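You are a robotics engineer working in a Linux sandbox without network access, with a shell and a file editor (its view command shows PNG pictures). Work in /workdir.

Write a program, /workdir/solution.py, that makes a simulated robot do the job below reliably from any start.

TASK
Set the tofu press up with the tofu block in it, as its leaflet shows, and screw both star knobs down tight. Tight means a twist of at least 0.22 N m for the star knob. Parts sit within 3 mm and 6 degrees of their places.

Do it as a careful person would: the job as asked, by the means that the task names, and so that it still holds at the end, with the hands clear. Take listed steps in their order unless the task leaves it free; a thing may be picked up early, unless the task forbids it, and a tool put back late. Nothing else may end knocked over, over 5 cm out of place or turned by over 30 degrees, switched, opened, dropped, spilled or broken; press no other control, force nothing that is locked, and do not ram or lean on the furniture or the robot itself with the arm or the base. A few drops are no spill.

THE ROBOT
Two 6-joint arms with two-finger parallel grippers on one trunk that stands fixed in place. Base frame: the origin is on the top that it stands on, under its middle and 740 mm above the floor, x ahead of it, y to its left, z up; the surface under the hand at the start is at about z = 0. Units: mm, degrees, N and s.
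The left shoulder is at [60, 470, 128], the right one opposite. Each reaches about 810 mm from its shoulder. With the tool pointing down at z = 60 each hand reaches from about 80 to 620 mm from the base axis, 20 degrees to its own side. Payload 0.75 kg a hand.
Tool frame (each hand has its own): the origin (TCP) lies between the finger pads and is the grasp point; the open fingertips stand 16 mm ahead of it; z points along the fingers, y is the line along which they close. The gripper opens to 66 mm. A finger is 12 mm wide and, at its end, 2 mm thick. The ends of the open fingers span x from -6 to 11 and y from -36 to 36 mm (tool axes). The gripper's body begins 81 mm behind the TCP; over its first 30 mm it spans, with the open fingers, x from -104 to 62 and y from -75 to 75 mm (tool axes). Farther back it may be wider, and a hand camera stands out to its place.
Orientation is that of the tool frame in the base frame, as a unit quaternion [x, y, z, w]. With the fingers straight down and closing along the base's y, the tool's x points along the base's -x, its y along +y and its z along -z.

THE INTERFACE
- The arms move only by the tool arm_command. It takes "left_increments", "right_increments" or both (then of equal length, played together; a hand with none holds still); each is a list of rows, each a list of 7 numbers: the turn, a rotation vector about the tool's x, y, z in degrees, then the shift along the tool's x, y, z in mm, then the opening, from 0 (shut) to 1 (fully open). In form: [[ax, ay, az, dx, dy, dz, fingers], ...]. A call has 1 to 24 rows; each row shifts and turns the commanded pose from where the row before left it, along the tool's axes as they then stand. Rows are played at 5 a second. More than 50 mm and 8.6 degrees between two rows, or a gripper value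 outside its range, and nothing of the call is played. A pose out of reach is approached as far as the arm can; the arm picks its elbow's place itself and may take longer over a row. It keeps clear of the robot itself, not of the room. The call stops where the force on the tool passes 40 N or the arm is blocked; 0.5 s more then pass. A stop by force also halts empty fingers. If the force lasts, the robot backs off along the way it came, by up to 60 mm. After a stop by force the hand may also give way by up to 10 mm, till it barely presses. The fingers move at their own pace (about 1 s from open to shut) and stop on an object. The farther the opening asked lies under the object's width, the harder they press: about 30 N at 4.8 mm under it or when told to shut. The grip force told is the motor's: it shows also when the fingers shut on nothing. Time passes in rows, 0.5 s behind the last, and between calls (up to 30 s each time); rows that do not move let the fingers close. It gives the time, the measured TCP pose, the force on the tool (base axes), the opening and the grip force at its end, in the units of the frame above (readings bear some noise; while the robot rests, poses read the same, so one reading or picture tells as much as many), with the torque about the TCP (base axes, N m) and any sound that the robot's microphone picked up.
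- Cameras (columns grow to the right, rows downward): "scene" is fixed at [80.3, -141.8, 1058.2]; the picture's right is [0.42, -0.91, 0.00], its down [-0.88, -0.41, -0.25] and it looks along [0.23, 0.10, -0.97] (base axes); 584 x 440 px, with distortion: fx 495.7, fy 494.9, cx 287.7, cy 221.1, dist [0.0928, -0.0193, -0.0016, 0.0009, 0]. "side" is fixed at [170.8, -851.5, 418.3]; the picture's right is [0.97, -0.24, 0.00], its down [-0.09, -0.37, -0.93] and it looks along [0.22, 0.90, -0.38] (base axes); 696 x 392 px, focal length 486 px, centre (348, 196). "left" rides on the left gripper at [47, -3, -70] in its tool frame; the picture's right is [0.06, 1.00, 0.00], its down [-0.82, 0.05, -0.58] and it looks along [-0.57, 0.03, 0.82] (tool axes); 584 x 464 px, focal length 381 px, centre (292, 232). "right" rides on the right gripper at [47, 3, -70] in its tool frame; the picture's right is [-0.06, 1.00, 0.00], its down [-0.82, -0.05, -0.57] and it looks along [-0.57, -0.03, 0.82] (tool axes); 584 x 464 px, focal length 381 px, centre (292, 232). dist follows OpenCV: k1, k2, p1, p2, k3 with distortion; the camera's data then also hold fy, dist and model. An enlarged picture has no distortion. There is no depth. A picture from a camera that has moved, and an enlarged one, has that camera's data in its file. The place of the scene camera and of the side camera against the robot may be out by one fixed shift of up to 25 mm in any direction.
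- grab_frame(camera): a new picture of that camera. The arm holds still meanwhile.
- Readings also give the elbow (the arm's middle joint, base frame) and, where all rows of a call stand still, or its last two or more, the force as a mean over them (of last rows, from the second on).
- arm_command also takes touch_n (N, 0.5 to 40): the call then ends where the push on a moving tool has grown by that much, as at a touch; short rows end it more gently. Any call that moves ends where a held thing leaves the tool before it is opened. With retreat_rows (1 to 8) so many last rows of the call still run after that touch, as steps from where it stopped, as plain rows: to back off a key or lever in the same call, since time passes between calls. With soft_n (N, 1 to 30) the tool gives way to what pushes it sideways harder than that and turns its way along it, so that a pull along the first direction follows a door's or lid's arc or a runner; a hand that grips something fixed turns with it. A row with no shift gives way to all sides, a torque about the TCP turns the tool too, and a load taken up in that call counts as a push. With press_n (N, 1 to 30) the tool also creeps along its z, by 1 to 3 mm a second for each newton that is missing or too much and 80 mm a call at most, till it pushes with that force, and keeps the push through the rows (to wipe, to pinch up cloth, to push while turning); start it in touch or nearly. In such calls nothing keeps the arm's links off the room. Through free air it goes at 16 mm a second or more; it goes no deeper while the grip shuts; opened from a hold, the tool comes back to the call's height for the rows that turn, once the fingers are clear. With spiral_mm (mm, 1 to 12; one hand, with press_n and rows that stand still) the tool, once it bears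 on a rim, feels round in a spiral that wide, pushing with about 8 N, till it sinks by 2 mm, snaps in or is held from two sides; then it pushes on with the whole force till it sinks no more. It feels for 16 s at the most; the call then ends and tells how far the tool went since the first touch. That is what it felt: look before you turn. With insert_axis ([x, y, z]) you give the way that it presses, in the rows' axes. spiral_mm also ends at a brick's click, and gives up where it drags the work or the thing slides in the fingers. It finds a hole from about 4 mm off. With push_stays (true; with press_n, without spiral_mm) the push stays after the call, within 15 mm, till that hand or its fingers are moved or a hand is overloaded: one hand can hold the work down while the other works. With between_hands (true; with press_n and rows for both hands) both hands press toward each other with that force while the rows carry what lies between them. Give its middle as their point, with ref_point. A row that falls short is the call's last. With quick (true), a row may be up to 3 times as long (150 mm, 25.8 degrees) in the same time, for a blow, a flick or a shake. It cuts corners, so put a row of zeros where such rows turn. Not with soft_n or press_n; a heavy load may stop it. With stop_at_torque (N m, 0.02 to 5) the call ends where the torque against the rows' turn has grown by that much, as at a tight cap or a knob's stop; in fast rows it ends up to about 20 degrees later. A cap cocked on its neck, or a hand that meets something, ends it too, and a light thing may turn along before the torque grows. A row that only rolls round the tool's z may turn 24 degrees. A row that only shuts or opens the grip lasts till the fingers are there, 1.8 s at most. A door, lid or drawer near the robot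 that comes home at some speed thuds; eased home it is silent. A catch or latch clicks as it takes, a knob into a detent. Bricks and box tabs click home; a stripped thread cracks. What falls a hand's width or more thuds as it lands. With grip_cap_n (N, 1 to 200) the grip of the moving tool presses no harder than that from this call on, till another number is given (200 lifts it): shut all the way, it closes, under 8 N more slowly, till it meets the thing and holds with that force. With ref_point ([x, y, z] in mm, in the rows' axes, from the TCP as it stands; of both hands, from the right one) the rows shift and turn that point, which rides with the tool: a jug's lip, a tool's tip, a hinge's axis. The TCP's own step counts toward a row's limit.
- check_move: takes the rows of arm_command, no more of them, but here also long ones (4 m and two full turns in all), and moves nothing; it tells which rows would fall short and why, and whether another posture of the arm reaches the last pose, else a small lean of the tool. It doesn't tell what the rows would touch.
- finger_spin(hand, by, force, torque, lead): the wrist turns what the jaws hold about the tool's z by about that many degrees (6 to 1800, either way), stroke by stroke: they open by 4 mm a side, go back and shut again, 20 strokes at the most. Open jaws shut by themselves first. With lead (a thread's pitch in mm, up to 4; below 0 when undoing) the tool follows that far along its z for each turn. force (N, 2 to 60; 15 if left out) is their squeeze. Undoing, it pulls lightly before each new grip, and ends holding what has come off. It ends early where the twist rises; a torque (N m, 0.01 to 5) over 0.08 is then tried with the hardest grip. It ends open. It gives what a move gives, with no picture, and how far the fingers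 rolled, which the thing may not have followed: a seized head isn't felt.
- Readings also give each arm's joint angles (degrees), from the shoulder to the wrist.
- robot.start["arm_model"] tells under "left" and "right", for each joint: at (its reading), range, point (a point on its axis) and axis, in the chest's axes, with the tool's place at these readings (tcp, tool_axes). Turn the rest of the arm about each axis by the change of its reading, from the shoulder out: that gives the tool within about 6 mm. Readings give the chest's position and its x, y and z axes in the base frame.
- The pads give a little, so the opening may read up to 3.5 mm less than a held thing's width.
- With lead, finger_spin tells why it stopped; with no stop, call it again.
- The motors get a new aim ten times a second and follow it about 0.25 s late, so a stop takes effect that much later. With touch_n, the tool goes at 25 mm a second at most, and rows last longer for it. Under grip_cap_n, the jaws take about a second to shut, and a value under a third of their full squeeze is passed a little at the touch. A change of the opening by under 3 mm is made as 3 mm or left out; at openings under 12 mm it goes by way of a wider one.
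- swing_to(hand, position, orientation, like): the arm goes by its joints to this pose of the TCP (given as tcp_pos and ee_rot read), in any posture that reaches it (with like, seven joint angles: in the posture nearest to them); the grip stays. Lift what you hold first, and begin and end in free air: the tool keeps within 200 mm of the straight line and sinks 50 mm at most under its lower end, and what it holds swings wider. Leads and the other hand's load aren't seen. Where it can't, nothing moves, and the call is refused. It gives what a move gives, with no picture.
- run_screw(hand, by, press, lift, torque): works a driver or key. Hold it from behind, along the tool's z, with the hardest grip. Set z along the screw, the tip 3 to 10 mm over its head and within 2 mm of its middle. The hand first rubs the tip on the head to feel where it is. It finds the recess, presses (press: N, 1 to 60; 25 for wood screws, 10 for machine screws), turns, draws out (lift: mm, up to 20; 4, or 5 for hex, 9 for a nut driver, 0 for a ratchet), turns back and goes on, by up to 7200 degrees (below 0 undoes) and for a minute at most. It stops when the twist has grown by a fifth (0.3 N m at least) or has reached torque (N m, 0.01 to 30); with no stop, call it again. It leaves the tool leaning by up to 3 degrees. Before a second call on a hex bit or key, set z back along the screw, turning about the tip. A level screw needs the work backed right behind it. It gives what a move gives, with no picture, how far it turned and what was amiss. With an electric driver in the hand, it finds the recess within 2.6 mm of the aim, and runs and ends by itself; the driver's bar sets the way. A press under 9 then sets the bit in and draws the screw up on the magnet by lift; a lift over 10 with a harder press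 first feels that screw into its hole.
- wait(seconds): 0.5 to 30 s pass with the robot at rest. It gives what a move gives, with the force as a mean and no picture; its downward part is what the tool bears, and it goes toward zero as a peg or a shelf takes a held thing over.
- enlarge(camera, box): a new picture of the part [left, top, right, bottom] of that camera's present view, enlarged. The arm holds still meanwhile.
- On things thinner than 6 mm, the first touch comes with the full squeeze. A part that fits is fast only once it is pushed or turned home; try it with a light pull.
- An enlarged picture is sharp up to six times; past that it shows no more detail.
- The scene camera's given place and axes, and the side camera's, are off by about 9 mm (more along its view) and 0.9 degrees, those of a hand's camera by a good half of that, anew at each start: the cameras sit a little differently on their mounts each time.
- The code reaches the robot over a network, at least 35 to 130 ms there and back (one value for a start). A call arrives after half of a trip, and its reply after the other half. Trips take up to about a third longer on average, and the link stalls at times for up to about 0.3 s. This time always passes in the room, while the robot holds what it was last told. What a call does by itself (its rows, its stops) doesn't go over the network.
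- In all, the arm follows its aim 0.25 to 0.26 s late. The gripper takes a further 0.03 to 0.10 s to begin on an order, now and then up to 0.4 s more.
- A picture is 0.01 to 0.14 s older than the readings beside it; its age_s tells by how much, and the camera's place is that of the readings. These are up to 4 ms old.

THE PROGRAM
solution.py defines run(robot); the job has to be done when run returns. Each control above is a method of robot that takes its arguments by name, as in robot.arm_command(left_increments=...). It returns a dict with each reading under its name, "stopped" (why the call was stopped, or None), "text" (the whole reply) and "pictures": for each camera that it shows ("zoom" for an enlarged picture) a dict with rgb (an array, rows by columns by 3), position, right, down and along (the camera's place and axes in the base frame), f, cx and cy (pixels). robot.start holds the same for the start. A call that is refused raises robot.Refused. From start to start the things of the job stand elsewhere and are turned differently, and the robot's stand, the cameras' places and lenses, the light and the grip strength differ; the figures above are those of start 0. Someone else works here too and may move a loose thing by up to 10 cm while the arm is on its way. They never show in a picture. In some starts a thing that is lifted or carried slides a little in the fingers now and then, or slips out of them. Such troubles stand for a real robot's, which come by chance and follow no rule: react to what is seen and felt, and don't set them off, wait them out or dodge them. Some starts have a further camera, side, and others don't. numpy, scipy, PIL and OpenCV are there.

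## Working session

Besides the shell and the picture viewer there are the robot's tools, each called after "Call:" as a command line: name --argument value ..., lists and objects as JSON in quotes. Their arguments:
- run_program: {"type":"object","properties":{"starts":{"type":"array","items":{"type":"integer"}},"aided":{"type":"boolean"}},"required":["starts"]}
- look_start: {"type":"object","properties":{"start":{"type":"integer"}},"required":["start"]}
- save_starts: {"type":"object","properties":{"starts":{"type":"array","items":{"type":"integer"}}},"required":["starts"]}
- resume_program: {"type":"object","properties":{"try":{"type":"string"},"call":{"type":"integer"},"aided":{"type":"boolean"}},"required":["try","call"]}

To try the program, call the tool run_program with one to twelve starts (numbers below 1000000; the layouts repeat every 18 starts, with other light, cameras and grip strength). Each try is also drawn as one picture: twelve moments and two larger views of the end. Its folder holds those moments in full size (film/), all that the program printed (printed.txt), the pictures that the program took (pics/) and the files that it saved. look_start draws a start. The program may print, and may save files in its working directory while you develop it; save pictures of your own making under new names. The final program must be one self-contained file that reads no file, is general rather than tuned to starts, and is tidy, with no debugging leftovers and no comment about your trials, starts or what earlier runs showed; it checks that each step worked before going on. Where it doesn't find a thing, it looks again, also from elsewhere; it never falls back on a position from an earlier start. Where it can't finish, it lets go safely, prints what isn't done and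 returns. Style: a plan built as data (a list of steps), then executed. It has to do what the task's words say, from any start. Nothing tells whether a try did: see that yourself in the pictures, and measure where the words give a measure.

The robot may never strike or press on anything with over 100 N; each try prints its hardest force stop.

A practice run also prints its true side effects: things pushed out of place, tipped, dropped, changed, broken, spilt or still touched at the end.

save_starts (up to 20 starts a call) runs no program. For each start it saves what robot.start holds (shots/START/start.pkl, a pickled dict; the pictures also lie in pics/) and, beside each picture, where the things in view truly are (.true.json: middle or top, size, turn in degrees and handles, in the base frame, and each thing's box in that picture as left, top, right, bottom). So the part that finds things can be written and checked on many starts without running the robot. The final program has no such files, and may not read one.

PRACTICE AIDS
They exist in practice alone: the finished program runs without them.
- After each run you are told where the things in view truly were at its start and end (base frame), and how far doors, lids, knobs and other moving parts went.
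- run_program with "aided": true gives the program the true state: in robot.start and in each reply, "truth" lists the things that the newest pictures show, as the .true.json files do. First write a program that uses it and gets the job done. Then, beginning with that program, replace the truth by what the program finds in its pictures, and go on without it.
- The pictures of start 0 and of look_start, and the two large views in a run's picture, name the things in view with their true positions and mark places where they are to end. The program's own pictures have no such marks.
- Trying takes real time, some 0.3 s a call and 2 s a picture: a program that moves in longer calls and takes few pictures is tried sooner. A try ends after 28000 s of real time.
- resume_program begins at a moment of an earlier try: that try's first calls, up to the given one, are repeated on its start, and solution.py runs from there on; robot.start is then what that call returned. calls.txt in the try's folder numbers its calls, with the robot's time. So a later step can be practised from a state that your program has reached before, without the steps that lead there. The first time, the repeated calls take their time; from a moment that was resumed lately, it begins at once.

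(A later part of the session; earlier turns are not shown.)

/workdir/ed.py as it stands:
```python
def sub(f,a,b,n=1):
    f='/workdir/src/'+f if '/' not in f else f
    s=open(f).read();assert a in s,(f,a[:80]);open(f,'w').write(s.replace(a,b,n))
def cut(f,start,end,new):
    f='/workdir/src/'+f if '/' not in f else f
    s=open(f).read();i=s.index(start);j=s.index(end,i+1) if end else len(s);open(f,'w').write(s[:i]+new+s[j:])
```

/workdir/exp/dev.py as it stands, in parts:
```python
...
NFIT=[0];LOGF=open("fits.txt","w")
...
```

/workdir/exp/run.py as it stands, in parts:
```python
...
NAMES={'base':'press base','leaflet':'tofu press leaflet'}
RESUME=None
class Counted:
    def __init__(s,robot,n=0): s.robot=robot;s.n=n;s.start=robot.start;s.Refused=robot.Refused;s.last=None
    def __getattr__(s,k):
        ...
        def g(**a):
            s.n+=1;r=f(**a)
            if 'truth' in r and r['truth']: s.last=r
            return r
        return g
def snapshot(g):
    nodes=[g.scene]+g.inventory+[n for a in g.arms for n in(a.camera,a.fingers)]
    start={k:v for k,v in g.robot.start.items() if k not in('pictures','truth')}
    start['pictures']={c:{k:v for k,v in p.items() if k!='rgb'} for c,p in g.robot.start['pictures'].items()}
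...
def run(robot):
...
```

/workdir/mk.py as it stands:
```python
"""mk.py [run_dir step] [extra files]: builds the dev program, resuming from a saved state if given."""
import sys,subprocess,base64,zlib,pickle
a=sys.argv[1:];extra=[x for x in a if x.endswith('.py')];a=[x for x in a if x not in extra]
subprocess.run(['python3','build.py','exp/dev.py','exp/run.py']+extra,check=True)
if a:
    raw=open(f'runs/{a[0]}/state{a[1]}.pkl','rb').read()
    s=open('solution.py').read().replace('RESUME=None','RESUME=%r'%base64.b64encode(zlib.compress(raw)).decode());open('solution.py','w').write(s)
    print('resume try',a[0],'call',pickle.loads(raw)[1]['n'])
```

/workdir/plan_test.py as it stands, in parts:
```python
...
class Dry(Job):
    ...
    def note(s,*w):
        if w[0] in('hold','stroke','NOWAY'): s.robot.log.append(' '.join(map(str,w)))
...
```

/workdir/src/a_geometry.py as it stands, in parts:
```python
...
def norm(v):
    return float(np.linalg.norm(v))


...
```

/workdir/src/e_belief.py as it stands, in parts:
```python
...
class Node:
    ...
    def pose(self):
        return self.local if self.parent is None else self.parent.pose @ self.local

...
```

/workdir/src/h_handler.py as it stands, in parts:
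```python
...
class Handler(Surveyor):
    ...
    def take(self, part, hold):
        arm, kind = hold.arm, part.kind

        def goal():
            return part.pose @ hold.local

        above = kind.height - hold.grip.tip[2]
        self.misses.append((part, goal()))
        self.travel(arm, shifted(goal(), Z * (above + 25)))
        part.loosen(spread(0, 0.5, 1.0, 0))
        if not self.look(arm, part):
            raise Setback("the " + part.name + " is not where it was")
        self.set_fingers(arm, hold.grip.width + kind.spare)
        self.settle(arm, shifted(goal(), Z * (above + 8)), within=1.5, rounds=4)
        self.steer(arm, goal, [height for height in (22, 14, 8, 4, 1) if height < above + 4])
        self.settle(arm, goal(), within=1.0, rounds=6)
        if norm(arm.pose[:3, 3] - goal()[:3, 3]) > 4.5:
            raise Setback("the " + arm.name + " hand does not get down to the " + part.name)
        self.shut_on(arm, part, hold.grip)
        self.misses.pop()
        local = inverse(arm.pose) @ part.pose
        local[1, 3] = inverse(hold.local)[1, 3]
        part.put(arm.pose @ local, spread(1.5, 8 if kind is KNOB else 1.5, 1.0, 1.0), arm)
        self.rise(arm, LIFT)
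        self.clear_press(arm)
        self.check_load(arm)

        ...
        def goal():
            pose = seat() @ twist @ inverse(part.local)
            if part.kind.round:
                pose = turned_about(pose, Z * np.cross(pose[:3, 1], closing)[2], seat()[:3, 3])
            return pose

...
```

Call:
run_program --starts '[49,50,51,52,53,54,55,56,57,58,59,60]' --aided true

```text
start 49: the program ran to its end; ended at 1462 s after 1234 calls; force stops 0; side effects: none; picture: runs/055_start49/film.png
truly, at the start (base frame, mm): press base middle [286.0, 25.0, 66.0], turned -7.0 degrees; drip pan middle [382.0, 229.0, 11.0], turned -120.0 degrees; draining grid middle [229.0, 364.0, 19.0], turned 81.0 degrees; tofu block middle [379.0, 446.0, 25.0], turned -80.0 degrees; pressing board middle [525.0, -348.0, 17.0], turned 168.0 degrees; steel collar middle [327.0, -389.0, 4.0], turned 176.0 degrees; spacer sleeve middle [209.0, -262.0, 12.0], turned 149.0 degrees; steel collar middle [122.0, -252.0, 4.0], turned 111.0 degrees; spacer sleeve middle [185.0, -176.0, 12.0], turned 20.0 degrees; star knob middle [283.0, -156.0, 11.0], turned -25.0 degrees; star knob middle [376.0, -225.0, 11.0], turned -12.0 degrees; tofu press leaflet middle [600.0, 92.0, 133.0], turned -91.0 degrees; tofu dish middle [379.0, 446.0, 5.0], turned -80.0 degrees
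truly, at the end (base frame, mm): press base middle [290.0, 35.0, 66.0], turned -2.0 degrees; drip pan middle [289.0, 35.0, 31.0], turned -2.0 degrees; draining grid middle [289.0, 35.0, 43.0], turned 179.0 degrees; tofu block middle [290.0, 34.0, 53.0], turned -2.0 degrees; pressing board middle [290.0, 36.0, 91.0], turned 178.0 degrees; steel collar middle [379.0, 32.0, 92.0], turned 167.0 degrees; spacer sleeve middle [200.0, 38.0, 108.0], turned -179.0 degrees; steel collar middle [200.0, 38.0, 92.0], turned 121.0 degrees; spacer sleeve middle [380.0, 33.0, 108.0], turned -26.0 degrees; star knob middle [200.0, 38.0, 130.0], turned 13.0 degrees; star knob middle [380.0, 32.0, 130.0], turned 44.0 degrees; tofu dish middle [379.0, 446.0, 5.0], turned -80.0 degrees; salt pot middle [307.0, -790.0, 21.0], turned -90.0 degrees; juice glass middle [397.0, -790.0, 43.0], turned -90.0 degrees; pepper shaker middle [237.0, -890.0, 31.0], turned -90.0 degrees

start 50: the program ran to its end; ended at 1333 s after 1142 calls; force stops 0; side effects: none; picture: runs/055_start50/film.png
truly, at the start (base frame, mm): press base middle [331.0, 53.0, 66.0], turned -87.0 degrees; drip pan middle [146.0, 156.0, 11.0], turned -132.0 degrees; draining grid middle [369.0, 273.0, 19.0], turned -29.0 degrees; tofu block middle [416.0, 472.0, 25.0], turned -127.0 degrees; pressing board middle [554.0, -283.0, 17.0], turned 18.0 degrees; steel collar middle [177.0, -8.0, 4.0], turned -172.0 degrees; spacer sleeve middle [96.0, -45.0, 12.0], turned 72.0 degrees; steel collar middle [59.0, -333.0, 4.0], turned 157.0 degrees; spacer sleeve middle [97.0, 10.0, 12.0], turned -100.0 degrees; star knob middle [214.0, -335.0, 11.0], turned -103.0 degrees; star knob middle [285.0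, -298.0, 11.0], turned 52.0 degrees; tofu press leaflet middle [576.0, 65.0, 133.0], turned -90.0 degrees
truly, at the end (base frame, mm): press base middle [331.0, 53.0, 66.0], turned -87.0 degrees; drip pan middle [331.0, 53.0, 31.0], turned -87.0 degrees; draining grid middle [331.0, 53.0, 43.0], turned -87.0 degrees; tofu block middle [331.0, 53.0, 53.0], turned 93.0 degrees; pressing board middle [332.0, 53.0, 91.0], turned 93.0 degrees; steel collar middle [336.0, -36.0, 92.0], turned 160.0 degrees; spacer sleeve middle [336.0, -36.0, 108.0], turned 4.0 degrees; steel collar middle [326.0, 143.0, 92.0], turned 155.0 degrees; spacer sleeve middle [327.0, 143.0, 108.0], turned -6.0 degrees; star knob middle [326.0, 143.0, 130.0], turned -54.0 degrees; star knob middle [336.0, -37.0, 130.0], turned 40.0 degrees; salt pot middle [257.0, -740.0, 21.0], turned -90.0 degrees; tofu dish middle [416.0, 472.0, 5.0], turned -127.0 degrees; juice glass middle [347.0, -740.0, 43.0], turned -90.0 degrees; oil cruet middle [367.0, -840.0, 46.0], turned -90.0 degrees
truly, parts that move: light switch rocker turns from -7 (shut) to 7 (open) degrees: 7 at the start, 7 to 7 on the way, 7 at the end

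start 51: the program ran to its end; ended at 1303 s after 1096 calls; force stops 0; side effects: none; picture: runs/055_start51/film.png
truly, at the start (base frame, mm): press base middle [319.0, 90.0, 66.0], turned -89.0 degrees; drip pan middle [414.0, 319.0, 11.0], turned -85.0 degrees; draining grid middle [121.0, 135.0, 19.0], turned 8.0 degrees; tofu block middle [217.0, 375.0, 25.0], turned -122.0 degrees; pressing board middle [388.0, -184.0, 17.0], turned -75.0 degrees; steel collar middle [246.0, -88.0, 4.0], turned -36.0 degrees; spacer sleeve middle [430.0, 93.0, 12.0], turned -82.0 degrees; steel collar middle [121.0, -182.0, 4.0], turned 171.0 degrees; spacer sleeve middle [166.0, 22.0, 12.0], turned -71.0 degrees; star knob middle [198.0, -206.0, 11.0], turned -5.0 degrees; star knob middle [295.0, -342.0, 11.0], turned 140.0 degrees; tofu press leaflet middle [569.0, 10.0, 133.0], turned -90.0 degrees; tofu dish middle [217.0, 375.0, 5.0], turned -122.0 degrees
truly, at the end (base frame, mm): press base middle [318.0, 91.0, 66.0], turned -89.0 degrees; drip pan middle [318.0, 90.0, 31.0], turned -89.0 degrees; draining grid middle [318.0, 91.0, 43.0], turned -89.0 degrees; tofu block middle [318.0, 91.0, 53.0], turned 92.0 degrees; pressing board middle [319.0, 91.0, 91.0], turned 91.0 degrees; steel collar middle [317.0, 180.0, 92.0], turned -22.0 degrees; spacer sleeve middle [321.0, 1.0, 108.0], turned -36.0 degrees; steel collar middle [321.0, 1.0, 92.0], turned 172.0 degrees; spacer sleeve middle [317.0, 180.0, 108.0], turned -27.0 degrees; star knob middle [316.0, 181.0, 130.0], turned 31.0 degrees; star knob middle [320.0, 1.0, 130.0], turned 156.0 degrees; tofu dish middle [217.0, 375.0, 5.0], turned -122.0 degrees; salt pot middle [257.0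, -740.0, 21.0], turned -90.0 degrees; juice glass middle [347.0, -740.0, 43.0], turned -90.0 degrees; pepper shaker middle [187.0, -840.0, 31.0], turned -90.0 degrees; oil cruet middle [367.0, -840.0, 46.0], turned -90.0 degrees

start 52: the program ran to its end; ended at 381 s after 393 calls; force stops 0; side effects: none; picture: runs/055_start52/film.png
truly, at the start (base frame, mm): press base middle [241.0, 85.0, 66.0], turned -2.0 degrees; drip pan middle [327.0, 327.0, 11.0], turned -110.0 degrees; draining grid middle [41.0, 269.0, 19.0], turned -89.0 degrees; tofu block middle [225.0, 506.0, 25.0], turned -95.0 degrees; pressing board middle [322.0, -228.0, 17.0], turned -92.0 degrees; steel collar middle [84.0, -66.0, 4.0], turned 81.0 degrees; spacer sleeve middle [219.0, -195.0, 12.0], turned 67.0 degrees; steel collar middle [483.0, -279.0, 4.0], turned 70.0 degrees; spacer sleeve middle [313.0, -37.0, 12.0], turned 122.0 degrees; star knob middle [172.0, -141.0, 11.0], turned -152.0 degrees; star knob middle [28.0, -267.0, 11.0], turned 97.0 degrees; tofu press leaflet middle [520.0, 42.0, 133.0], turned -89.0 degrees
truly, at the end (base frame, mm): press base middle [241.0, 85.0, 66.0], turned -2.0 degrees; drip pan middle [240.0, 85.0, 31.0], turned -2.0 degrees; draining grid middle [241.0, 85.0, 43.0], turned -2.0 degrees; tofu block middle [225.0, 506.0, 25.0], turned -95.0 degrees; pressing board middle [322.0, -228.0, 17.0], turned -92.0 degrees; steel collar middle [84.0, -66.0, 4.0], turned 81.0 degrees; spacer sleeve middle [219.0, -195.0, 12.0], turned 67.0 degrees; steel collar middle [483.0, -279.0, 4.0], turned 70.0 degrees; spacer sleeve middle [313.0, -37.0, 12.0], turned 122.0 degrees; star knob middle [172.0, -141.0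, 11.0], turned -152.0 degrees; star knob middle [28.0, -267.0, 11.0], turned 97.0 degrees; tofu dish middle [225.0, 506.0, 5.0], turned -95.0 degrees; juice glass middle [297.0, -740.0, 43.0], turned -90.0 degrees; salt pot middle [207.0, -740.0, 21.0], turned -90.0 degrees; oil cruet middle [317.0, -840.0, 46.0], turned -90.0 degrees

start 53: the program ran to its end; ended at 1474 s after 1231 calls; force stops 0; side effects: none; picture: runs/055_start53/film.png
truly, at the start (base frame, mm): press base middle [259.0, 63.0, 66.0], turned -102.0 degrees; drip pan middle [378.0, 320.0, 11.0], turned -83.0 degrees; draining grid middle [136.0, 286.0, 19.0], turned 105.0 degrees; tofu block middle [269.0, 482.0, 25.0], turned -93.0 degrees; pressing board middle [414.0, -257.0, 17.0], turned 20.0 degrees; steel collar middle [391.0, 194.0, 4.0], turned 145.0 degrees; spacer sleeve middle [325.0, -426.0, 12.0], turned -127.0 degrees; steel collar middle [70.0, -253.0, 4.0], turned -120.0 degrees; spacer sleeve middle [419.0, 82.0, 12.0], turned -175.0 degrees; star knob middle [311.0, -120.0, 11.0], turned -144.0 degrees; star knob middle [239.0, -215.0, 11.0], turned 53.0 degrees; tofu press leaflet middle [576.0, 65.0, 133.0], turned -90.0 degrees
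truly, at the end (base frame, mm): press base middle [258.0, 63.0, 66.0], turned -102.0 degrees; drip pan middle [257.0, 63.0, 31.0], turned -101.0 degrees; draining grid middle [259.0, 64.0, 43.0], turned 78.0 degrees; tofu block middle [259.0, 62.0, 53.0], turned 78.0 degrees; pressing board middle [259.0, 63.0, 91.0], turned 78.0 degrees; steel collar middle [277.0, 151.0, 92.0], turned 104.0 degrees; spacer sleeve middle [240.0, -24.0, 108.0], turned -117.0 degrees; steel collar middle [240.0, -25.0, 92.0], turned -140.0 degrees; spacer sleeve middle [277.0, 151.0, 108.0], turned -178.0 degrees; star knob middle [277.0, 151.0, 130.0], turned -96.0 degrees; star knob middle [240.0, -25.0, 132.0], turned -173.0 degrees; tofu dish middle [269.0, 482.0, 5.0], turned -93.0 degrees; salt pot middle [257.0, -740.0, 21.0], turned -90.0 degrees; juice glass middle [347.0, -740.0, 43.0], turned -90.0 degrees; oil cruet middle [367.0, -840.0, 46.0], turned -90.0 degrees

start 54: the program ran to its end; ended at 1453 s after 1168 calls; force stops 0; side effects: none; picture: runs/055_start54/film.png
truly, at the start (base frame, mm): press base middle [406.0, 10.0, 66.0], turned -83.0 degrees; drip pan middle [366.0, 241.0, 11.0], turned -105.0 degrees; draining grid middle [153.0, 69.0, 19.0], turned -53.0 degrees; tofu block middle [410.0, 428.0, 25.0], turned -78.0 degrees; pressing board middle [441.0, -236.0, 17.0], turned -85.0 degrees; steel collar middle [252.0, -123.0, 4.0], turned 68.0 degrees; spacer sleeve middle [647.0, -235.0, 12.0], turned -126.0 degrees; steel collar middle [180.0, -301.0, 4.0], turned -48.0 degrees; spacer sleeve middle [275.0, -51.0, 12.0], turned -139.0 degrees; star knob middle [323.0, -210.0, 11.0], turned -86.0 degrees; star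 knob middle [381.0, -415.0, 11.0], turned -90.0 degrees; tofu press leaflet middle [613.0, 43.0, 133.0], turned -90.0 degrees; tofu dish middle [410.0, 428.0, 5.0], turned -78.0 degrees
truly, at the end (base frame, mm): press base middle [405.0, 8.0, 66.0], turned -84.0 degrees; drip pan middle [405.0, 9.0, 31.0], turned -84.0 degrees; draining grid middle [405.0, 9.0, 43.0], turned -84.0 degrees; tofu block middle [405.0, 7.0, 53.0], turned -84.0 degrees; pressing board middle [406.0, 8.0, 91.0], turned -84.0 degrees; steel collar middle [415.0, -81.0, 92.0], turned 24.0 degrees; spacer sleeve middle [396.0, 98.0, 108.0], turned -49.0 degrees; steel collar middle [396.0, 98.0, 92.0], turned -7.0 degrees; spacer sleeve middle [415.0, -80.0, 108.0], turned -174.0 degrees; star knob middle [414.0, -81.0, 130.0], turned -96.0 degrees; star knob middle [395.0, 98.0, 130.0], turned -21.0 degrees; tofu dish middle [410.0, 428.0, 5.0], turned -78.0 degrees; juice glass middle [397.0, -790.0, 43.0], turned -90.0 degrees

start 55: the program ran to its end; ended at 1424 s after 1229 calls; force stops 0; side effects: none; picture: runs/055_start55/film.png
truly, at the start (base frame, mm): press base middle [393.0, -30.0, 66.0], turned 100.0 degrees; drip pan middle [151.0, 35.0, 11.0], turned -79.0 degrees; draining grid middle [286.0, 256.0, 19.0], turned -64.0 degrees; tofu block middle [447.0, 409.0, 25.0], turned -65.0 degrees; pressing board middle [454.0, -301.0, 17.0], turned 92.0 degrees; steel collar middle [267.0, -81.0, 4.0], turned -26.0 degrees; spacer sleeve middle [247.0, 53.0, 12.0], turned 87.0 degrees; steel collar middle [372.0, -348.0, 4.0], turned 158.0 degrees; spacer sleeve middle [96.0, -200.0, 12.0], turned -141.0 degrees; star knob middle [189.0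, -349.0, 11.0], turned -107.0 degrees; star knob middle [348.0, -231.0, 11.0], turned -116.0 degrees; tofu press leaflet middle [609.0, 53.0, 133.0], turned -92.0 degrees; tofu dish middle [447.0, 409.0, 5.0], turned -65.0 degrees
truly, at the end (base frame, mm): press base middle [392.0, -29.0, 66.0], turned 100.0 degrees; drip pan middle [392.0, -28.0, 31.0], turned -79.0 degrees; draining grid middle [393.0, -30.0, 43.0], turned -80.0 degrees; tofu block middle [394.0, -29.0, 53.0], turned 101.0 degrees; pressing board middle [393.0, -30.0, 91.0], turned 100.0 degrees; steel collar middle [377.0, 59.0, 92.0], turned -21.0 degrees; spacer sleeve middle [377.0, 59.0, 108.0], turned 97.0 degrees; steel collar middle [410.0, -118.0, 92.0], turned -157.0 degrees; spacer sleeve middle [409.0, -118.0, 108.0], turned 167.0 degrees; star knob middle [376.0, 59.0, 130.0], turned -106.0 degrees; star knob middle [409.0, -118.0, 130.0], turned -104.0 degrees; tofu dish middle [447.0, 409.0, 5.0], turned -65.0 degrees; salt pot middle [307.0, -790.0, 21.0], turned -90.0 degrees; juice glass middle [397.0, -790.0, 43.0], turned -90.0 degrees; pepper shaker middle [237.0, -890.0, 31.0], turned -90.0 degrees

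start 56: the program ran to its end; ended at 1449 s after 1282 calls; force stops 0; side effects: none; picture: runs/055_start56/film.png
truly, at the start (base frame, mm): press base middle [406.0, -10.0, 66.0], turned -70.0 degrees; drip pan middle [427.0, 209.0, 11.0], turned 16.0 degrees; draining grid middle [210.0, 263.0, 19.0], turned -44.0 degrees; tofu block middle [341.0, 453.0, 25.0], turned -67.0 degrees; pressing board middle [421.0, -331.0, 17.0], turned -7.0 degrees; steel collar middle [178.0, 84.0, 4.0], turned 143.0 degrees; spacer sleeve middle [222.0, -177.0, 12.0], turned -22.0 degrees; steel collar middle [246.0, -29.0, 4.0], turned 5.0 degrees; spacer sleeve middle [287.0, -180.0, 12.0], turned 23.0 degrees; star knob middle [53.0, -219.0, 11.0], turned -8.0 degrees; star knob middle [117.0, -95.0, 11.0], turned 94.0 degrees; tofu press leaflet middle [626.0, 15.0, 133.0], turned -90.0 degrees; tofu dish middle [341.0, 453.0, 5.0], turned -67.0 degrees
truly, at the end (base frame, mm): press base middle [405.0, -11.0, 66.0], turned -71.0 degrees; drip pan middle [406.0, -10.0, 31.0], turned -71.0 degrees; draining grid middle [404.0, -8.0, 43.0], turned 110.0 degrees; tofu block middle [406.0, -10.0, 53.0], turned -71.0 degrees; pressing board middle [406.0, -11.0, 91.0], turned 109.0 degrees; steel collar middle [375.0, 75.0, 92.0], turned 144.0 degrees; spacer sleeve middle [376.0, 74.0, 108.0], turned 13.0 degrees; steel collar middle [436.0, -95.0, 92.0], turned -1.0 degrees; spacer sleeve middle [436.0, -95.0, 108.0], turned 12.0 degrees; star knob middle [375.0, 74.0, 130.0], turned -56.0 degrees; star knob middle [435.0, -95.0, 130.0], turned 46.0 degrees; tofu dish middle [340.0, 453.0, 5.0], turned -67.0 degrees; salt pot middle [307.0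, -790.0, 21.0], turned -90.0 degrees

start 57: the program ran to its end; ended at 1676 s after 1328 calls; force stops 0; side effects: none; picture: runs/055_start57/film.png
truly, at the start (base frame, mm): press base middle [314.0, 2.0, 66.0], turned 85.0 degrees; drip pan middle [442.0, 417.0, 11.0], turned -71.0 degrees; draining grid middle [190.0, 292.0, 19.0], turned 24.0 degrees; tofu block middle [255.0, 448.0, 25.0], turned -83.0 degrees; pressing board middle [485.0, -304.0, 17.0], turned 69.0 degrees; steel collar middle [132.0, -119.0, 4.0], turned 142.0 degrees; spacer sleeve middle [314.0, -337.0, 12.0], turned -124.0 degrees; steel collar middle [79.0, 24.0, 4.0], turned -110.0 degrees; spacer sleeve middle [445.0, -64.0, 12.0], turned -142.0 degrees; star knob middle [147.0, -212.0, 11.0], turned -5.0 degrees; star knob middle [80.0, -261.0, 11.0], turned 135.0 degrees; tofu dish middle [255.0, 448.0, 5.0], turned -83.0 degrees
truly, at the end (base frame, mm): press base middle [318.0, -9.0, 66.0], turned 78.0 degrees; drip pan middle [318.0, -10.0, 31.0], turned -101.0 degrees; draining grid middle [319.0, -9.0, 43.0], turned -102.0 degrees; tofu block middle [320.0, -11.0, 53.0], turned -102.0 degrees; pressing board middle [319.0, -9.0, 91.0], turned 78.0 degrees; steel collar middle [337.0, 79.0, 92.0], turned 144.0 degrees; spacer sleeve middle [300.0, -97.0, 108.0], turned -93.0 degrees; steel collar middle [300.0, -98.0, 92.0], turned 173.0 degrees; spacer sleeve middle [336.0, 78.0, 108.0], turned -108.0 degrees; star knob middle [300.0, -97.0, 130.0], turned -26.0 degrees; star knob middle [336.0, 79.0, 130.0], turned 117.0 degrees; tofu dish middle [255.0, 448.0, 5.0], turned -83.0 degrees; salt pot middle [257.0, -740.0, 21.0], turned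 -90.0 degrees; oil cruet middle [367.0, -840.0, 46.0], turned -90.0 degrees

start 58: the program ran to its end; ended at 1357 s after 1138 calls; force stops 0; side effects: none; picture: runs/055_start58/film.png
truly, at the start (base frame, mm): press base middle [397.0, -1.0, 66.0], turned 113.0 degrees; drip pan middle [337.0, 217.0, 11.0], turned -7.0 degrees; draining grid middle [153.0, 90.0, 19.0], turned -102.0 degrees; tofu block middle [267.0, 377.0, 25.0], turned -75.0 degrees; pressing board middle [451.0, -273.0, 17.0], turned -87.0 degrees; steel collar middle [300.0, -221.0, 4.0], turned -68.0 degrees; spacer sleeve middle [183.0, -407.0, 12.0], turned 8.0 degrees; steel collar middle [179.0, -39.0, 4.0], turned -53.0 degrees; spacer sleeve middle [156.0, -310.0, 12.0], turned -88.0 degrees; star knob middle [104.0, -117.0, 11.0], turned -85.0 degrees; star knob middle [351.0, -343.0, 11.0], turned 102.0 degrees; tofu dish middle [267.0, 377.0, 5.0], turned -75.0 degrees; juice glass middle [397.0, -790.0, 43.0], turned -90.0 degrees; salt pot middle [307.0, -790.0, 21.0], turned -90.0 degrees
truly, at the end (base frame, mm): press base middle [396.0, 0.0, 66.0], turned 114.0 degrees; drip pan middle [396.0, 0.0, 31.0], turned -66.0 degrees; draining grid middle [396.0, 1.0, 43.0], turned -66.0 degrees; tofu block middle [397.0, 0.0, 53.0], turned -66.0 degrees; pressing board middle [397.0, -1.0, 91.0], turned 114.0 degrees; steel collar middle [433.0, -82.0, 92.0], turned -75.0 degrees; spacer sleeve middle [360.0, 82.0, 108.0], turned 49.0 degrees; steel collar middle [360.0, 82.0, 92.0], turned -30.0 degrees; spacer sleeve middle [433.0, -83.0, 108.0], turned -54.0 degrees; star knob middle [360.0, 82.0, 130.0], turned -63.0 degrees; star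 knob middle [433.0, -83.0, 130.0], turned 126.0 degrees; tofu dish middle [267.0, 377.0, 5.0], turned -75.0 degrees; salt pot middle [307.0, -790.0, 21.0], turned -90.0 degrees; juice glass middle [397.0, -790.0, 43.0], turned -90.0 degrees; pepper shaker middle [237.0, -890.0, 31.0], turned -90.0 degrees

start 59: the program ran to its end; ended at 1633 s after 1366 calls; force stops 0; side effects: none; picture: runs/055_start59/film.png
truly, at the start (base frame, mm): press base middle [404.0, -25.0, 66.0], turned 110.0 degrees; drip pan middle [390.0, 219.0, 11.0], turned -56.0 degrees; draining grid middle [152.0, 69.0, 19.0], turned 53.0 degrees; tofu block middle [251.0, 395.0, 25.0], turned -92.0 degrees; pressing board middle [544.0, -301.0, 17.0], turned -168.0 degrees; steel collar middle [282.0, -213.0, 4.0], turned -35.0 degrees; spacer sleeve middle [232.0, -147.0, 12.0], turned -4.0 degrees; steel collar middle [231.0, -61.0, 4.0], turned -114.0 degrees; spacer sleeve middle [393.0, -386.0, 12.0], turned 155.0 degrees; star knob middle [288.0, -326.0, 11.0], turned 100.0 degrees; star knob middle [363.0, -254.0, 11.0], turned -127.0 degrees; tofu dish middle [251.0, 395.0, 5.0], turned -92.0 degrees
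truly, at the end (base frame, mm): press base middle [403.0, -26.0, 66.0], turned 109.0 degrees; drip pan middle [402.0, -25.0, 31.0], turned -71.0 degrees; draining grid middle [404.0, -27.0, 43.0], turned 109.0 degrees; tofu block middle [403.0, -27.0, 53.0], turned -71.0 degrees; pressing board middle [403.0, -26.0, 91.0], turned -71.0 degrees; steel collar middle [374.0, 59.0, 92.0], turned -79.0 degrees; spacer sleeve middle [433.0, -110.0, 108.0], turned -13.0 degrees; steel collar middle [433.0, -110.0, 92.0], turned -145.0 degrees; spacer sleeve middle [374.0, 60.0, 108.0], turned -142.0 degrees; star knob middle [373.0, 59.0, 130.0], turned -172.0 degrees; star knob middle [432.0, -111.0, 130.0], turned -155.0 degrees; tofu dish middle [251.0, 395.0, 5.0], turned -92.0 degrees; salt pot middle [307.0, -790.0, 21.0], turned -90.0 degrees; juice glass middle [397.0, -790.0, 43.0], turned -90.0 degrees

start 60: the program ran to its end; ended at 1421 s after 1161 calls; force stops 0; side effects: none; picture: runs/055_start60/film.png
truly, at the start (base frame, mm): press base middle [297.0, -48.0, 66.0], turned -13.0 degrees; drip pan middle [397.0, 185.0, 11.0], turned -176.0 degrees; draining grid middle [200.0, 155.0, 19.0], turned -39.0 degrees; tofu block middle [339.0, 407.0, 25.0], turned -79.0 degrees; pressing board middle [427.0, -333.0, 17.0], turned -74.0 degrees; steel collar middle [531.0, -331.0, 4.0], turned -117.0 degrees; spacer sleeve middle [380.0, -168.0, 12.0], turned 85.0 degrees; steel collar middle [129.0, -114.0, 4.0], turned 4.0 degrees; spacer sleeve middle [188.0, -187.0, 12.0], turned -56.0 degrees; star knob middle [280.0, -272.0, 11.0], turned -69.0 degrees; star knob middle [217.0, -401.0, 11.0], turned -49.0 degrees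; tofu press leaflet middle [620.0, 2.0, 133.0], turned -88.0 degrees; tofu dish middle [339.0, 407.0, 5.0], turned -79.0 degrees
truly, at the end (base frame, mm): press base middle [296.0, -52.0, 66.0], turned -13.0 degrees; drip pan middle [296.0, -53.0, 31.0], turned 168.0 degrees; draining grid middle [295.0, -54.0, 43.0], turned -13.0 degrees; tofu block middle [295.0, -51.0, 53.0], turned -12.0 degrees; pressing board middle [295.0, -53.0, 91.0], turned 168.0 degrees; steel collar middle [383.0, -72.0, 92.0], turned -114.0 degrees; spacer sleeve middle [383.0, -73.0, 108.0], turned 81.0 degrees; steel collar middle [207.0, -34.0, 92.0], turned 8.0 degrees; spacer sleeve middle [208.0, -34.0, 108.0], turned -38.0 degrees; star knob middle [383.0, -72.0, 130.0], turned -54.0 degrees; star knob middle [208.0, -33.0, 130.0], turned -10.0 degrees; tofu press leaflet middle [620.0, 2.0, 133.0], turned -88.0 degrees
```

```bash
cd /workdir && python3 ev.py 055; ./lg 055_start52 25; ./kt 055_start53 | tail -40
```

```text
055_start49 DONE calls 1228 home 3 felt 1 | 2:draining grid does not sit right
055_start50 DONE calls 1137 home 2 felt 0 | 6:steel collar is not where it was; 10:star knob is not where it was
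055_start51 DONE calls 1091 home 3 felt 1 | 4:pressing board is not where it was
055_start52 GAVEUP [block 421.3 dz-27.6 y87 t0] [board 323.3 dz-73.6 y90 t0] [collar 168.1 dz-87.6 y0 t0] [sleeve 291.2 dz-95.6 y0 t0] [collar 391.6 dz-87.6 y0 t0] [sleeve 120.2 dz-95.6 y0 t0] [knob 230.1 dz-119.3 y0 t0] [knob 375.9 dz-119.3 y0 t0] calls 233 home 0 felt 0 | 1:drip pan does not sit right; 3:left hand does not get down to tofu block; 3:left hand does not get down to tofu block; 3:left hand does not get down to tofu block; 3:left hand does not get down to tofu block; 3:left hand does not get down to tofu block
055_start53 GAVEUP [knob 0.7 dz1.7 y0 t0] calls 987 home 2 felt 0 | 8:spacer sleeve is not where it was; 14:no hand can turn star knob; 14:no hand can turn star knob; 14:no hand can turn star knob; 14:no hand can turn star knob; 14:no hand can turn star knob
055_start54 DONE calls 1163 home 1 felt 0 | 
055_start55 DONE [collar 2.4 dz0.4 y0 t0] calls 1224 home 3 felt 0 | 1:drip pan does not sit right
055_start56 DONE [grid 3.2 dz0.4 y1 t0] calls 1276 home 2 felt 0 | 1:drip pan does not sit right
055_start57 DONE [block 2.8 dz0.4 y0 t0] calls 1323 home 1 felt 0 | 1:drip pan does not sit right; 6:steel collar slipped out of fingers; 6:steel collar is not where it was; 11:star knob is not where it was; 12:star knob is not where it was; 14:base is not where it was
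055_start58 DONE calls 1133 home 3 felt 0 | 4:pressing board is not where it was; 4:pressing board slipped out of fingers
055_start59 DONE calls 1361 home 1 felt 1 | 2:draining grid does not sit right; 11:base is not where it was; 13:star knob is not where it was; 13:star knob is not where it was
055_start60 GAVEUP [grid 2.2 dz0.4 y0 t0] [collar 2.6 dz0.4 y0 t0] [sleeve 2.3 dz0.4 y0 t0] calls 1066 home 3 felt 0 | 3:tofu block does not sit right; 14:there is no clear way for left arm; 14:there is no clear way for left arm; 14:there is no clear way for left arm; 14:there is no clear way for left arm; 14:there is no clear way for left arm
fit123 scene tofu block ok sh 0.74 n 147 sur 0.6 rot [ 0.05 -0.08 -0.08] pos [ 0.27 0.88 -1.28] TRUE-est [-2. 1. 0.] tilt 0 [98.0, 56.0, 42.0]
fit124 scene star knob ok sh 0.88 n 66 sur 0.1 rot [ 0. -0. -0.01] pos [ 0.32 -0.09 -1.09] TRUE-est [-1. 2. 1.] tilt 0
fit125 scene star knob ok sh 0.97 n 64 sur 0.1 rot [ 0. -0. 0.02] pos [ 0.16 -0.16 -1.05] TRUE-est [-0. 3. 1.] tilt 0
fit126 scene steel collar ok sh 0.85 n 112 sur 0.0 rot [ 0. -0. -0.04] pos [ 0.12 0.01 -0.53] TRUE-est [-0. 1. 1.] tilt 0
fit127 scene steel collar ok sh 0.84 n 101 sur 0.0 rot [-0. -0. -0.13] pos [-0. -0. -0.01] TRUE-est [-2. 3. 0.] tilt 0
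fit128 scene spacer sleeve ok sh 0.83 n 88 sur 0.0 rot [-0.01 -0. -0.14] pos [-0.07 0.02 0.2 ] TRUE-est [-1. 3. -0.] tilt 0
fit129 scene spacer sleeve ok sh 0.85 n 86 sur 0.0 rot [-0. -0. -0.16] pos [-0.05 -0.01 0.12] TRUE-est [-2. 2. -0.] tilt 0
fit130 left tofu block ok sh 0.87 n 182 sur 0.3 rot [ 0.02 -0.08 -0.02] pos [ 0.6 -0.12 0.21] TRUE-est [-2. 2. -1.] tilt 0 [98.0, 56.0, 42.0]
# hold tofu block left 3.93 [ 0. 0. 15.] 180.0 lean 0 
fit131 left tofu block ok sh 1.00 n 142 sur 0.2 rot [ 0.02 -0.03 -0.04] pos [ 0.47 0.26 -0.06] TRUE-est [-2. 1. -1.] tilt 0 [98.0, 56.0, 42.0]
# Setback: the left hand does not get down to the tofu block
fit132 scene base ok sh 0.82 n 471 sur 0.4 rot [-0.04 0.06 -0.01] pos [-0.55 -0.26 1.52] TRUE-est [-1. 2. -2.] tilt 0
fit133 scene pressing board ok sh 1.00 n 272 sur 0.2 rot [-0.02 -0.01 -0. ] pos [-0.48 0.22 1.29] TRUE-est [-0. 3. -1.] tilt 0
fit134 scene tofu block ok sh 0.77 n 147 sur 0.5 rot [ 0.05 -0.08 0.02] pos [ 0.19 0.54 -1.2 ] TRUE-est [-2. 1. 0.] tilt 0 [98.0, 56.0, 42.0]
fit135 scene star knob ok sh 0.85 n 66 sur 0.1 rot [ 0. -0. 0.01] pos [ 0.3 -0.03 -1.02] TRUE-est [-1. 2. 1.] tilt 0
fit136 scene star knob ok sh 0.97 n 64 sur 0.1 rot [ 0. -0. -0.01] pos [ 0.17 -0.17 -1.04] TRUE-est [-0. 3. 1.] tilt 0
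fit137 scene steel collar ok sh 0.86 n 112 sur 0.0 rot [ 0. -0. -0.16] pos [ 0.11 0. -0.58] TRUE-est [-0. 2. 1.] tilt 0
fit138 scene steel collar ok sh 0.84 n 101 sur 0.0 rot [-0. -0. -0.19] pos [0.01 0.01 0. ] TRUE-est [-1. 3. 0.] tilt 0
fit139 scene spacer sleeve ok sh 0.84 n 88 sur 0.0 rot [-0.01 -0. -0.14] pos [-0.06 0.02 0.19] TRUE-est [-1. 3. -0.] tilt 0
fit140 scene spacer sleeve ok sh 0.86 n 86 sur 0.0 rot [-0. -0. -0.15] pos [-0.05 -0.01 0.12] TRUE-est [-2. 2. -0.] tilt 0
fit141 left tofu block ok sh 0.88 n 182 sur 0.5 rot [-0.14 -0.07 -0.01] pos [ 0.52 -0.72 0.08] TRUE-est [-2. 2. -1.] tilt 0 [98.0, 56.0, 42.0]
# hold tofu block left 5.26 [ 0. 0. 15.] 0.0 lean -6 
fit142 left tofu block ok sh 0.99 n 145 sur 0.3 rot [-0.04 -0.05 0.02] pos [ 0.34 -0.16 0.34] TRUE-est [-2. 2. -1.] tilt 0 [98.0, 56.0, 42.0]
# Setback: the left hand does not get down to the tofu block
# GAVE UP
# == 9 put a star knob on the first rod call 569 cpu 35
# == 10 run the first knob down to its sleeve call 653 cpu 44
# stroke left 216.0 lean -0.0
after [-1.61 -1.45 -0.89] [-1.7 3.1 7.7]  T215 F -0.03  o0.1 z127.2 [253.62 64.11] 78.5 boa74 kno126 kno0 open [-1.61 -1.45 -0.79] [-0.7 0.3 -0.3]
after [-1.76 -0.76 -1.1] [-2.2 1.9 2.9]  T216 F -0.02  o0.0 z126.5 [253.86 63.85] 78.3 boa74 kno126 kno0 open [-1.17 -1.07 -1.02] [0.5 0.1 -0.6]
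after [-0.97 -0.74 -0.72] [-0.1 0.8 7.]  T216 F -0.03  o-0.9 z125.7 [253.78 64.02] 78.3 boa74 kno125 kno0 open [-0.48 -1.54 -1.37] [0.6 0. 0.3]
after [0.4 0.05 -0.96] [-2.4 2.3 7.2]  T216 F -0.0  o0.4 z125.0 [253.67 63.97] 78.3 boa74 kno124 kno0 open [2.18 -1.85 -1.23] [-1.5 1.2 0.7]
after [-3.21 -1.82 -1.01] [-1.9 2.4 2.1]  T215 F -0.05  o-0.7 z124.2 [253.57 63.86] 78.3 boa74 kno124 kno0 open [-2.91 -1.62 -1.11] [-0.5 0.6 1.2]
after [-1.07 -0.78 -0.95] [-0.9 -0.2 3.9]  T215 F -0.04  o0.1 z123.4 [253.78 63.94] 78.3 boa74 kno123 kno0 open [0.41 -0.69 -0.98] [0. -1.2 0.4]
after [0.39 0.35 -1.12] [-3.4 4.2 6.6]  T216 F -0.08  o0.3 z122.7 [253.66 63.88] 78.3 boa74 kno122 kno0 open [0.39 0.35 -1.02] [-0.8 -0.9 0.]
after [-0.18 -0.17 -0.94] [2.9 -3.9 5.7]  T215 F -0.07  o0.2 z122.0 [253.73 63.8] 78.3 boa74 kno121 kno0 open [-0.18 -0.17 -0.94] [-1.5 0.5 0.]
after [-0.8 -0.82 -1.07] [-3.2 4.5 10.5]  T215 F -0.06  o-0.5 z121.3 [253.68 63.72] 78.3 boa74 kno121 kno0 open [0.48 -2.63 -1.82] [0. -1.1 1.]
# == 11 put a star knob on the second rod call 755 cpu 47
# == 12 run the second knob down to its sleeve call 800 cpu 50
# stroke left 216.0 lean -0.0
after [-1.59 -0.78 -0.91] [0.2 -2.8 5.5]  T216 F -0.03  o0.2 z127.1 [254.17 63.76] 78.6 boa74 kno121 kno127 open [-1.5 -0.98 -1.02] [1.5 -3.7 1.4]
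after [-1.05 -0.29 -0.62] [1. -3.2 6.9]  T215 F -0.07  o0.1 z126.4 [254.37 64.01] 78.5 boa74 kno121 kno126 open [-0.46 0.02 -2.33] [1.5 -3.4 1.8]
after [-1.81 -1.02 -0.96] [-0.1 -0.4 2.1]  T216 F -0.05  o0.2 z125.6 [254.21 64.34] 78.5 boa74 kno121 kno125 open [-1.71 -1.12 -1.07] [0.9 -4.6 0.7]
after [-0.15 -0.25 -1.09] [-0.5 1.8 9.7]  T216 F -0.08  o-0.1 z124.9 [254.07 64.27] 78.4 boa74 kno121 kno124 open [0.65 -2.24 -2.34] [0.8 -1.9 2.1]
after [-2.14 -1.4 -1.49] [-0.3 -0.8 3.6]  T216 F -0.08  o-0.3 z124.0 [254.08 64.22] 78.4 boa74 kno121 kno124 open [-2.04 -1.39 -2.39] [1. -3.8 1.5]
after [-2.48 -1.09 -0.91] [1.1 -3.5 7.3]  T215 F -0.05  o0.4 z123.4 [253.93 64.34] 78.4 boa74 kno121 kno123 open [-2.09 -0.87 -3.41] [2.4 -4.1 1.4]
after [-0.85 -0.22 -1.04] [2.1 -3.7 3.8]  T216 F -0.03  o-0.8 z122.6 [253.6 64.39] 78.4 boa74 kno121 kno122 open [-0.56 -0.42 -2.24] [1.6 -3.5 1.3]
after [1.57 0.6 -0.96] [0.6 -3.4 -0.9]  T216 F -0.05  o1.0 z121.8 [253.33 64.17] 78.2 boa74 kno121 kno121 open [1.56 0.8 -0.85] [-0.6 0. -0.8]
# == 13 screw the first knob tight call 913 cpu 52
press {1: 4.4, -1: 3.8} [0.29 -0.64 -3.93] [-0.8 0.4 2.8] boa70 kno121 kno121
# stroke left 144.0 lean -0.0
after [-0.3 -1.1 -0.41] [-0.5 0.5 5.8]  T143 F -0.04  o3.4 z120.8 [253.13 63.81] 77.9 boa67 kno120 kno121 open [-0.2 -1.1 -0.41] [0. 0.3 0.1]
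after [-0.16 0.02 -0.42] [0.3 -0.1 0.1] stopped in row 11 (left hand): the torque grew by the amount asked; the commanded pose is  (35.3 0.03)(35.3 -0.25)(35.3 -0.32)(35.3 -0.33)(35.3 -0.3)(35.3 -0.35)(35.3 -0.48)T78 True -0.48  o2.2 z120.2 [253.26 63.54] 77.8 boa69 kno120 kno121 open [-0.06 0.04 -0.42] [-0.3 1.5 0.1]
(35.5 -0.27)(35.5 -0.53)tight True 119.15 boa74 kno120 kno121
# == 14 screw the second knob tight call 987 cpu 56
press {1: 5.3, -1: 4.6} [0.99 0.83 -6.04] [0.7 8.3 3.3] boa69 kno120 kno121
# Setback: no hand can turn the star knob
press {1: 5.0, -1: 4.7} [0.36 0.73 -5.92] [0.2 7. 3.4] boa69 kno120 kno121
# Setback: no hand can turn the star knob
press {1: 5.1, -1: 4.9} [-0.76 0.3 -6.41] [0.6 9. 3.3] boa69 kno120 kno121
# Setback: no hand can turn the star knob
press {1: 4.7, -1: 4.5} [1.12 0.07 -6.22] [1.2 7. 2.7] boa69 kno120 kno121
# Setback: no hand can turn the star knob
press {1: 4.6, -1: 4.4} [0.87 0.13 -6.31] [0.1 2.1 3.3] boa69 kno120 kno121
# Setback: no hand can turn the star knob
```

```bash
cd /workdir && grep -n "hold tofu\|Setback" runs/055_start52/fits.txt | cut -c1-120; sed -n '262,290p' runs/055_start52/calls.txt | cut -c1-260; ls runs/055_start52 | grep -v fit | head -30
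```

```text
74:# Setback: the drip pan does not sit right
142:# hold tofu block left 1.33 [ 0.  0. 15.] 0.0 lean -6 
144:# Setback: the left hand does not get down to the tofu block
155:# hold tofu block left 1.92 [ 0.  0. 15.] 180.0 lean 0 
157:# Setback: the left hand does not get down to the tofu block
168:# hold tofu block left 3.26 [ 0.  0. 15.] 0.0 lean -6 
170:# Setback: the left hand does not get down to the tofu block
181:# hold tofu block left 3.93 [ 0.  0. 15.] 180.0 lean 0 
183:# Setback: the left hand does not get down to the tofu block
194:# hold tofu block left 5.26 [ 0.  0. 15.] 0.0 lean -6 
196:# Setback: the left hand does not get down to the tofu block
262 278.5 s enlarge
263 278.6 s enlarge
264 278.7 s enlarge
265 278.8 s enlarge
266 278.9 s enlarge
267 279.0 s grab_frame
268 283.6 s arm_command
269 283.7 s grab_frame
270 283.8 s enlarge
271 285.4 s arm_command
272 285.5 s grab_frame
273 285.5 s enlarge
274 286.8 s arm_command
275 287.7 s arm_command
276 288.8 s arm_command
277 289.5 s arm_command
278 290.3 s arm_command
279 291.0 s arm_command
280 291.8 s arm_command
281 292.6 s arm_command
282 293.3 s arm_command
283 294.1 s arm_command
284 294.8 s arm_command
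285 295.6 s arm_command
286 296.3 s arm_command
287 298.1 s arm_command
288 299.2 s arm_command
289 303.0 s arm_command
290 304.2 s arm_command
calls.txt
end.json
film
film.png
pics
printed.txt
solution.py
state0.pkl
state1.pkl
state2.pkl
state3.pkl
```

```bash
cd /workdir && python3 - <<'E'
from ed import sub
sub('exp/run.py','''            if 'truth' in r and r['truth']: s.last=r
''','''            if 'truth' in r and r['truth']: s.last=r
            if k=='arm_command':
                h='left' if 'left_increments' in a else 'right';rows=np.array(a[h+'_increments']);R=Rotation.from_quat(r[h+'_ee_rot']).as_matrix()
                MOVES.write(f"{s.n} f{NFIT[0]} {h[0]} rows {len(rows)} d {(R@rows[:,3:6].sum(0)).round(1)} r {rows[:,:3].sum(0).round(1)} {[o for o in a if 'incr' not in o]} -> {np.array(r[h+'_tcp_pos'])} F {np.array(r[h+'_contact_force'])} gap {r[h+'_finger_gap']} j {np.array(r[h+'_joint angles']).round()} {r['stopped'] or ''} {r.get('sound') or ''}\\n");MOVES.flush()
''')
sub('exp/run.py','RESUME=None\n','RESUME=None\nMOVES=open("moves.txt","w")\n')
sub('src/h_handler.py','''        if norm(arm.pose[:3, 3] - goal()[:3, 3]) > 4.5:
''','''        if norm(arm.pose[:3, 3] - goal()[:3, 3]) > 4.5:
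            self.note("  NOTE short", arm.pose[:3, 3] - goal()[:3, 3], arm.force, goal()[:3, 3], arm.shoulder)
''')
E
cat > exp/once.py <<'E'

ATTEMPTS=1
PLAN=PLAN[:4]
E
python3 mk.py 055_start52 3 exp/once.py; tail -3 runs/055_start52/printed.txt | cut -c1-100
```

```text
resume try 055_start52 call 233
Setback: the left hand does not get down to the tofu block
GAVE UP
                                                                                                    
```

Call:
resume_program --try "055_start52" --call 233 --aided true

```text
start 52: the program ran to its end; ended at 279 s after 25 calls; force stops 0; side effects: none; picture: runs/056_start52/film.png
truly, at the start (base frame, mm): press base middle [241.0, 85.0, 66.0], turned -2.0 degrees; drip pan middle [327.0, 327.0, 11.0], turned -110.0 degrees; draining grid middle [41.0, 269.0, 19.0], turned -89.0 degrees; tofu block middle [225.0, 506.0, 25.0], turned -95.0 degrees; pressing board middle [322.0, -228.0, 17.0], turned -92.0 degrees; steel collar middle [84.0, -66.0, 4.0], turned 81.0 degrees; spacer sleeve middle [219.0, -195.0, 12.0], turned 67.0 degrees; steel collar middle [483.0, -279.0, 4.0], turned 70.0 degrees; spacer sleeve middle [313.0, -37.0, 12.0], turned 122.0 degrees; star knob middle [172.0, -141.0, 11.0], turned -152.0 degrees; star knob middle [28.0, -267.0, 11.0], turned 97.0 degrees; tofu press leaflet middle [520.0, 42.0, 133.0], turned -89.0 degrees
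truly, at the end (base frame, mm): press base middle [241.0, 85.0, 66.0], turned -2.0 degrees; drip pan middle [240.0, 85.0, 31.0], turned -2.0 degrees; draining grid middle [241.0, 85.0, 43.0], turned -2.0 degrees; tofu block middle [225.0, 506.0, 25.0], turned -95.0 degrees; pressing board middle [322.0, -228.0, 17.0], turned -92.0 degrees; steel collar middle [84.0, -66.0, 4.0], turned 81.0 degrees; spacer sleeve middle [219.0, -195.0, 12.0], turned 67.0 degrees; steel collar middle [483.0, -279.0, 4.0], turned 70.0 degrees; spacer sleeve middle [313.0, -37.0, 12.0], turned 122.0 degrees; star knob middle [172.0, -141.0, 11.0], turned -152.0 degrees; star knob middle [28.0, -267.0, 11.0], turned 97.0 degrees; tofu dish middle [225.0, 506.0, 5.0], turned -95.0 degrees; juice glass middle [297.0, -740.0, 43.0], turned -90.0 degrees; salt pot middle [207.0, -740.0, 21.0], turned -90.0 degrees; oil cruet middle [317.0, -840.0, 46.0], turned -90.0 degrees
```

```bash
cd /workdir && grep NOTE runs/056_start52/fits.txt; sed 's/  */ /g' runs/056_start52/moves.txt | cut -c1-220
```

```text
#   NOTE short [-0.6   0.09 24.56] [-1.  -0.1  2.2] [226.62 505.95  36.31] [ 60. 470. 128.]
235 f0 l rows 23 d [-185. 37. -76.1] r [ -7.1 1. -149.5] [] -> [218.5 433.8 193.9] F [ 2. -1. 2.4] gap 66.1 j [ 18. -38. 0. 129. -4. 89. 105.] 
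238 f1 l rows 5 d [ 3.5 64. -114.9] r [-1. 9.2 0.1] [] -> [225.1 509.1 87.1] F [0.4 0.1 1.9] gap 66.1 j [-18. -29. 0. 145. 5. 66. 66.] 
241 f2 l rows 3 d [0. 0. 0.] r [0. 0. 0.] [] -> [224.9 509.1 86.7] F [ 0.5 -1.3 2.4] gap 66.1 j [-18. -29. 0. 145. 5. 66. 66.] 
242 f2 l rows 2 d [ -0.9 -1.2 -17.7] r [-0.3 0.2 0.1] [] -> [223.8 508.2 69.2] F [-0.1 1. 2.4] gap 66.1 j [-18. -27. 0. 148. 5. 61. 66.] 
243 f2 l rows 2 d [ -0.1 -0.5 -13.1] r [-0.4 0.2 0.5] [] -> [224.2 508.4 59.5] F [-0.2 0.8 2.4] gap 66.1 j [-18. -25. 0. 149. 5. 59. 66.] 
244 f2 l rows 2 d [ -0.5 -0.7 -11.4] r [0.2 0. 0.3] [] -> [224.1 508.3 59.3] F [0.8 0.2 2.3] gap 66.1 j [-18. -25. 0. 149. 5. 59. 66.] 
245 f2 l rows 3 d [ -0.4 -0.7 -17.1] r [0.2 0.1 0.3] [] -> [224. 508.3 59.2] F [-0.7 -0.3 1.4] gap 66.1 j [-18. -25. 0. 149. 5. 59. 66.] 
246 f2 l rows 4 d [ -0.4 -0.8 -21. ] r [0.2 0.1 0.4] [] -> [223.9 508.2 59.1] F [-0.1 -0.4 1.9] gap 66.1 j [-18. -25. 0. 149. 5. 59. 66.] 
247 f2 l rows 4 d [ -0.3 -0.7 -23.9] r [0.2 0.1 0.4] [] -> [223.8 508.1 59. ] F [0.1 0. 1.9] gap 66.1 j [-18. -25. 0. 149. 5. 59. 66.] 
248 f2 l rows 3 d [ -0.2 -0.7 -24.8] r [0.2 0.1 0.4] [] -> [223.5 508.3 59.2] F [-0.6 0. 1.9] gap 66.1 j [-18. -25. 0. 149. 5. 59. 66.] 
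249 f2 l rows 2 d [ 0.1 -0.6 -17.5] r [0.2 0. 0.3] [] -> [223.4 508.2 59.1] F [0.4 2. 1.4] gap 66.1 j [-18. -25. 0. 149. 5. 59. 66.] 
250 f2 l rows 2 d [ 0.2 -0.5 -17.4] r [0.2 0. 0.3] [] -> [223.3 508.2 58.9] F [-0.2 -0.1 1.1] gap 66.1 j [-18. -25. 0. 149. 5. 59. 66.] 
251 f2 l rows 2 d [ 0.2 -0.5 -17.3] r [0.2 0. 0.3] [] -> [223.3 508.2 58.7] F [-0.4 0.3 2.1] gap 66.1 j [-18. -25. 0. 149. 5. 59. 66.] 
252 f2 l rows 2 d [ 0.2 -0.5 -17.1] r [0.2 0. 0.3] [] -> [223.3 508. 58.7] F [-0.9 0.8 1.2] gap 66.1 j [-18. -25. 0. 149. 5. 59. 66.] 
253 f2 l rows 2 d [ 0.2 -0.4 -17.1] r [0.2 0. 0.3] [] -> [223.2 507.9 58.6] F [-1. -0.1 2.2] gap 66.1 j [-18. -25. 0. 149. 5. 59. 66.] 
254 f2 l rows 6 d [ 0.9 0.8 39.7] r [-0. -0.1 -0.2] [] -> [220.1 506.3 92.8] F [ 1.2 0.7 -2.3] gap 66.1 j [-18. -29. 0. 144. 5. 69. 66.] 
255 f2 l rows 3 d [0. 0. 0.] r [0. 0. 0.] ['grip_cap_n'] -> [220.3 506.4 93.2] F [ 1. 0.1 -3.1] gap 66.1 j [-18. -29. 0. 144. 5. 69. 66.] 
256 f2 l rows 14 d [ 6.7 0.8 205.2] r [-2.6 -5.9 68.2] [] -> [228.4 524.1 299.4] F [-1.6 0. -3.3] gap 66.1 j [-16. -33. 0. 106. -1. 106. 2.] 
257 f2 r rows 3 d [0. 0. 0.] r [0. 0. 0.] ['grip_cap_n'] -> [ 229.5 -511.4 297.4] F [-0.2 -1.1 0. ] gap 66.1 j [-19. -32. 0. 106. 5. 107. -5.] 
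```

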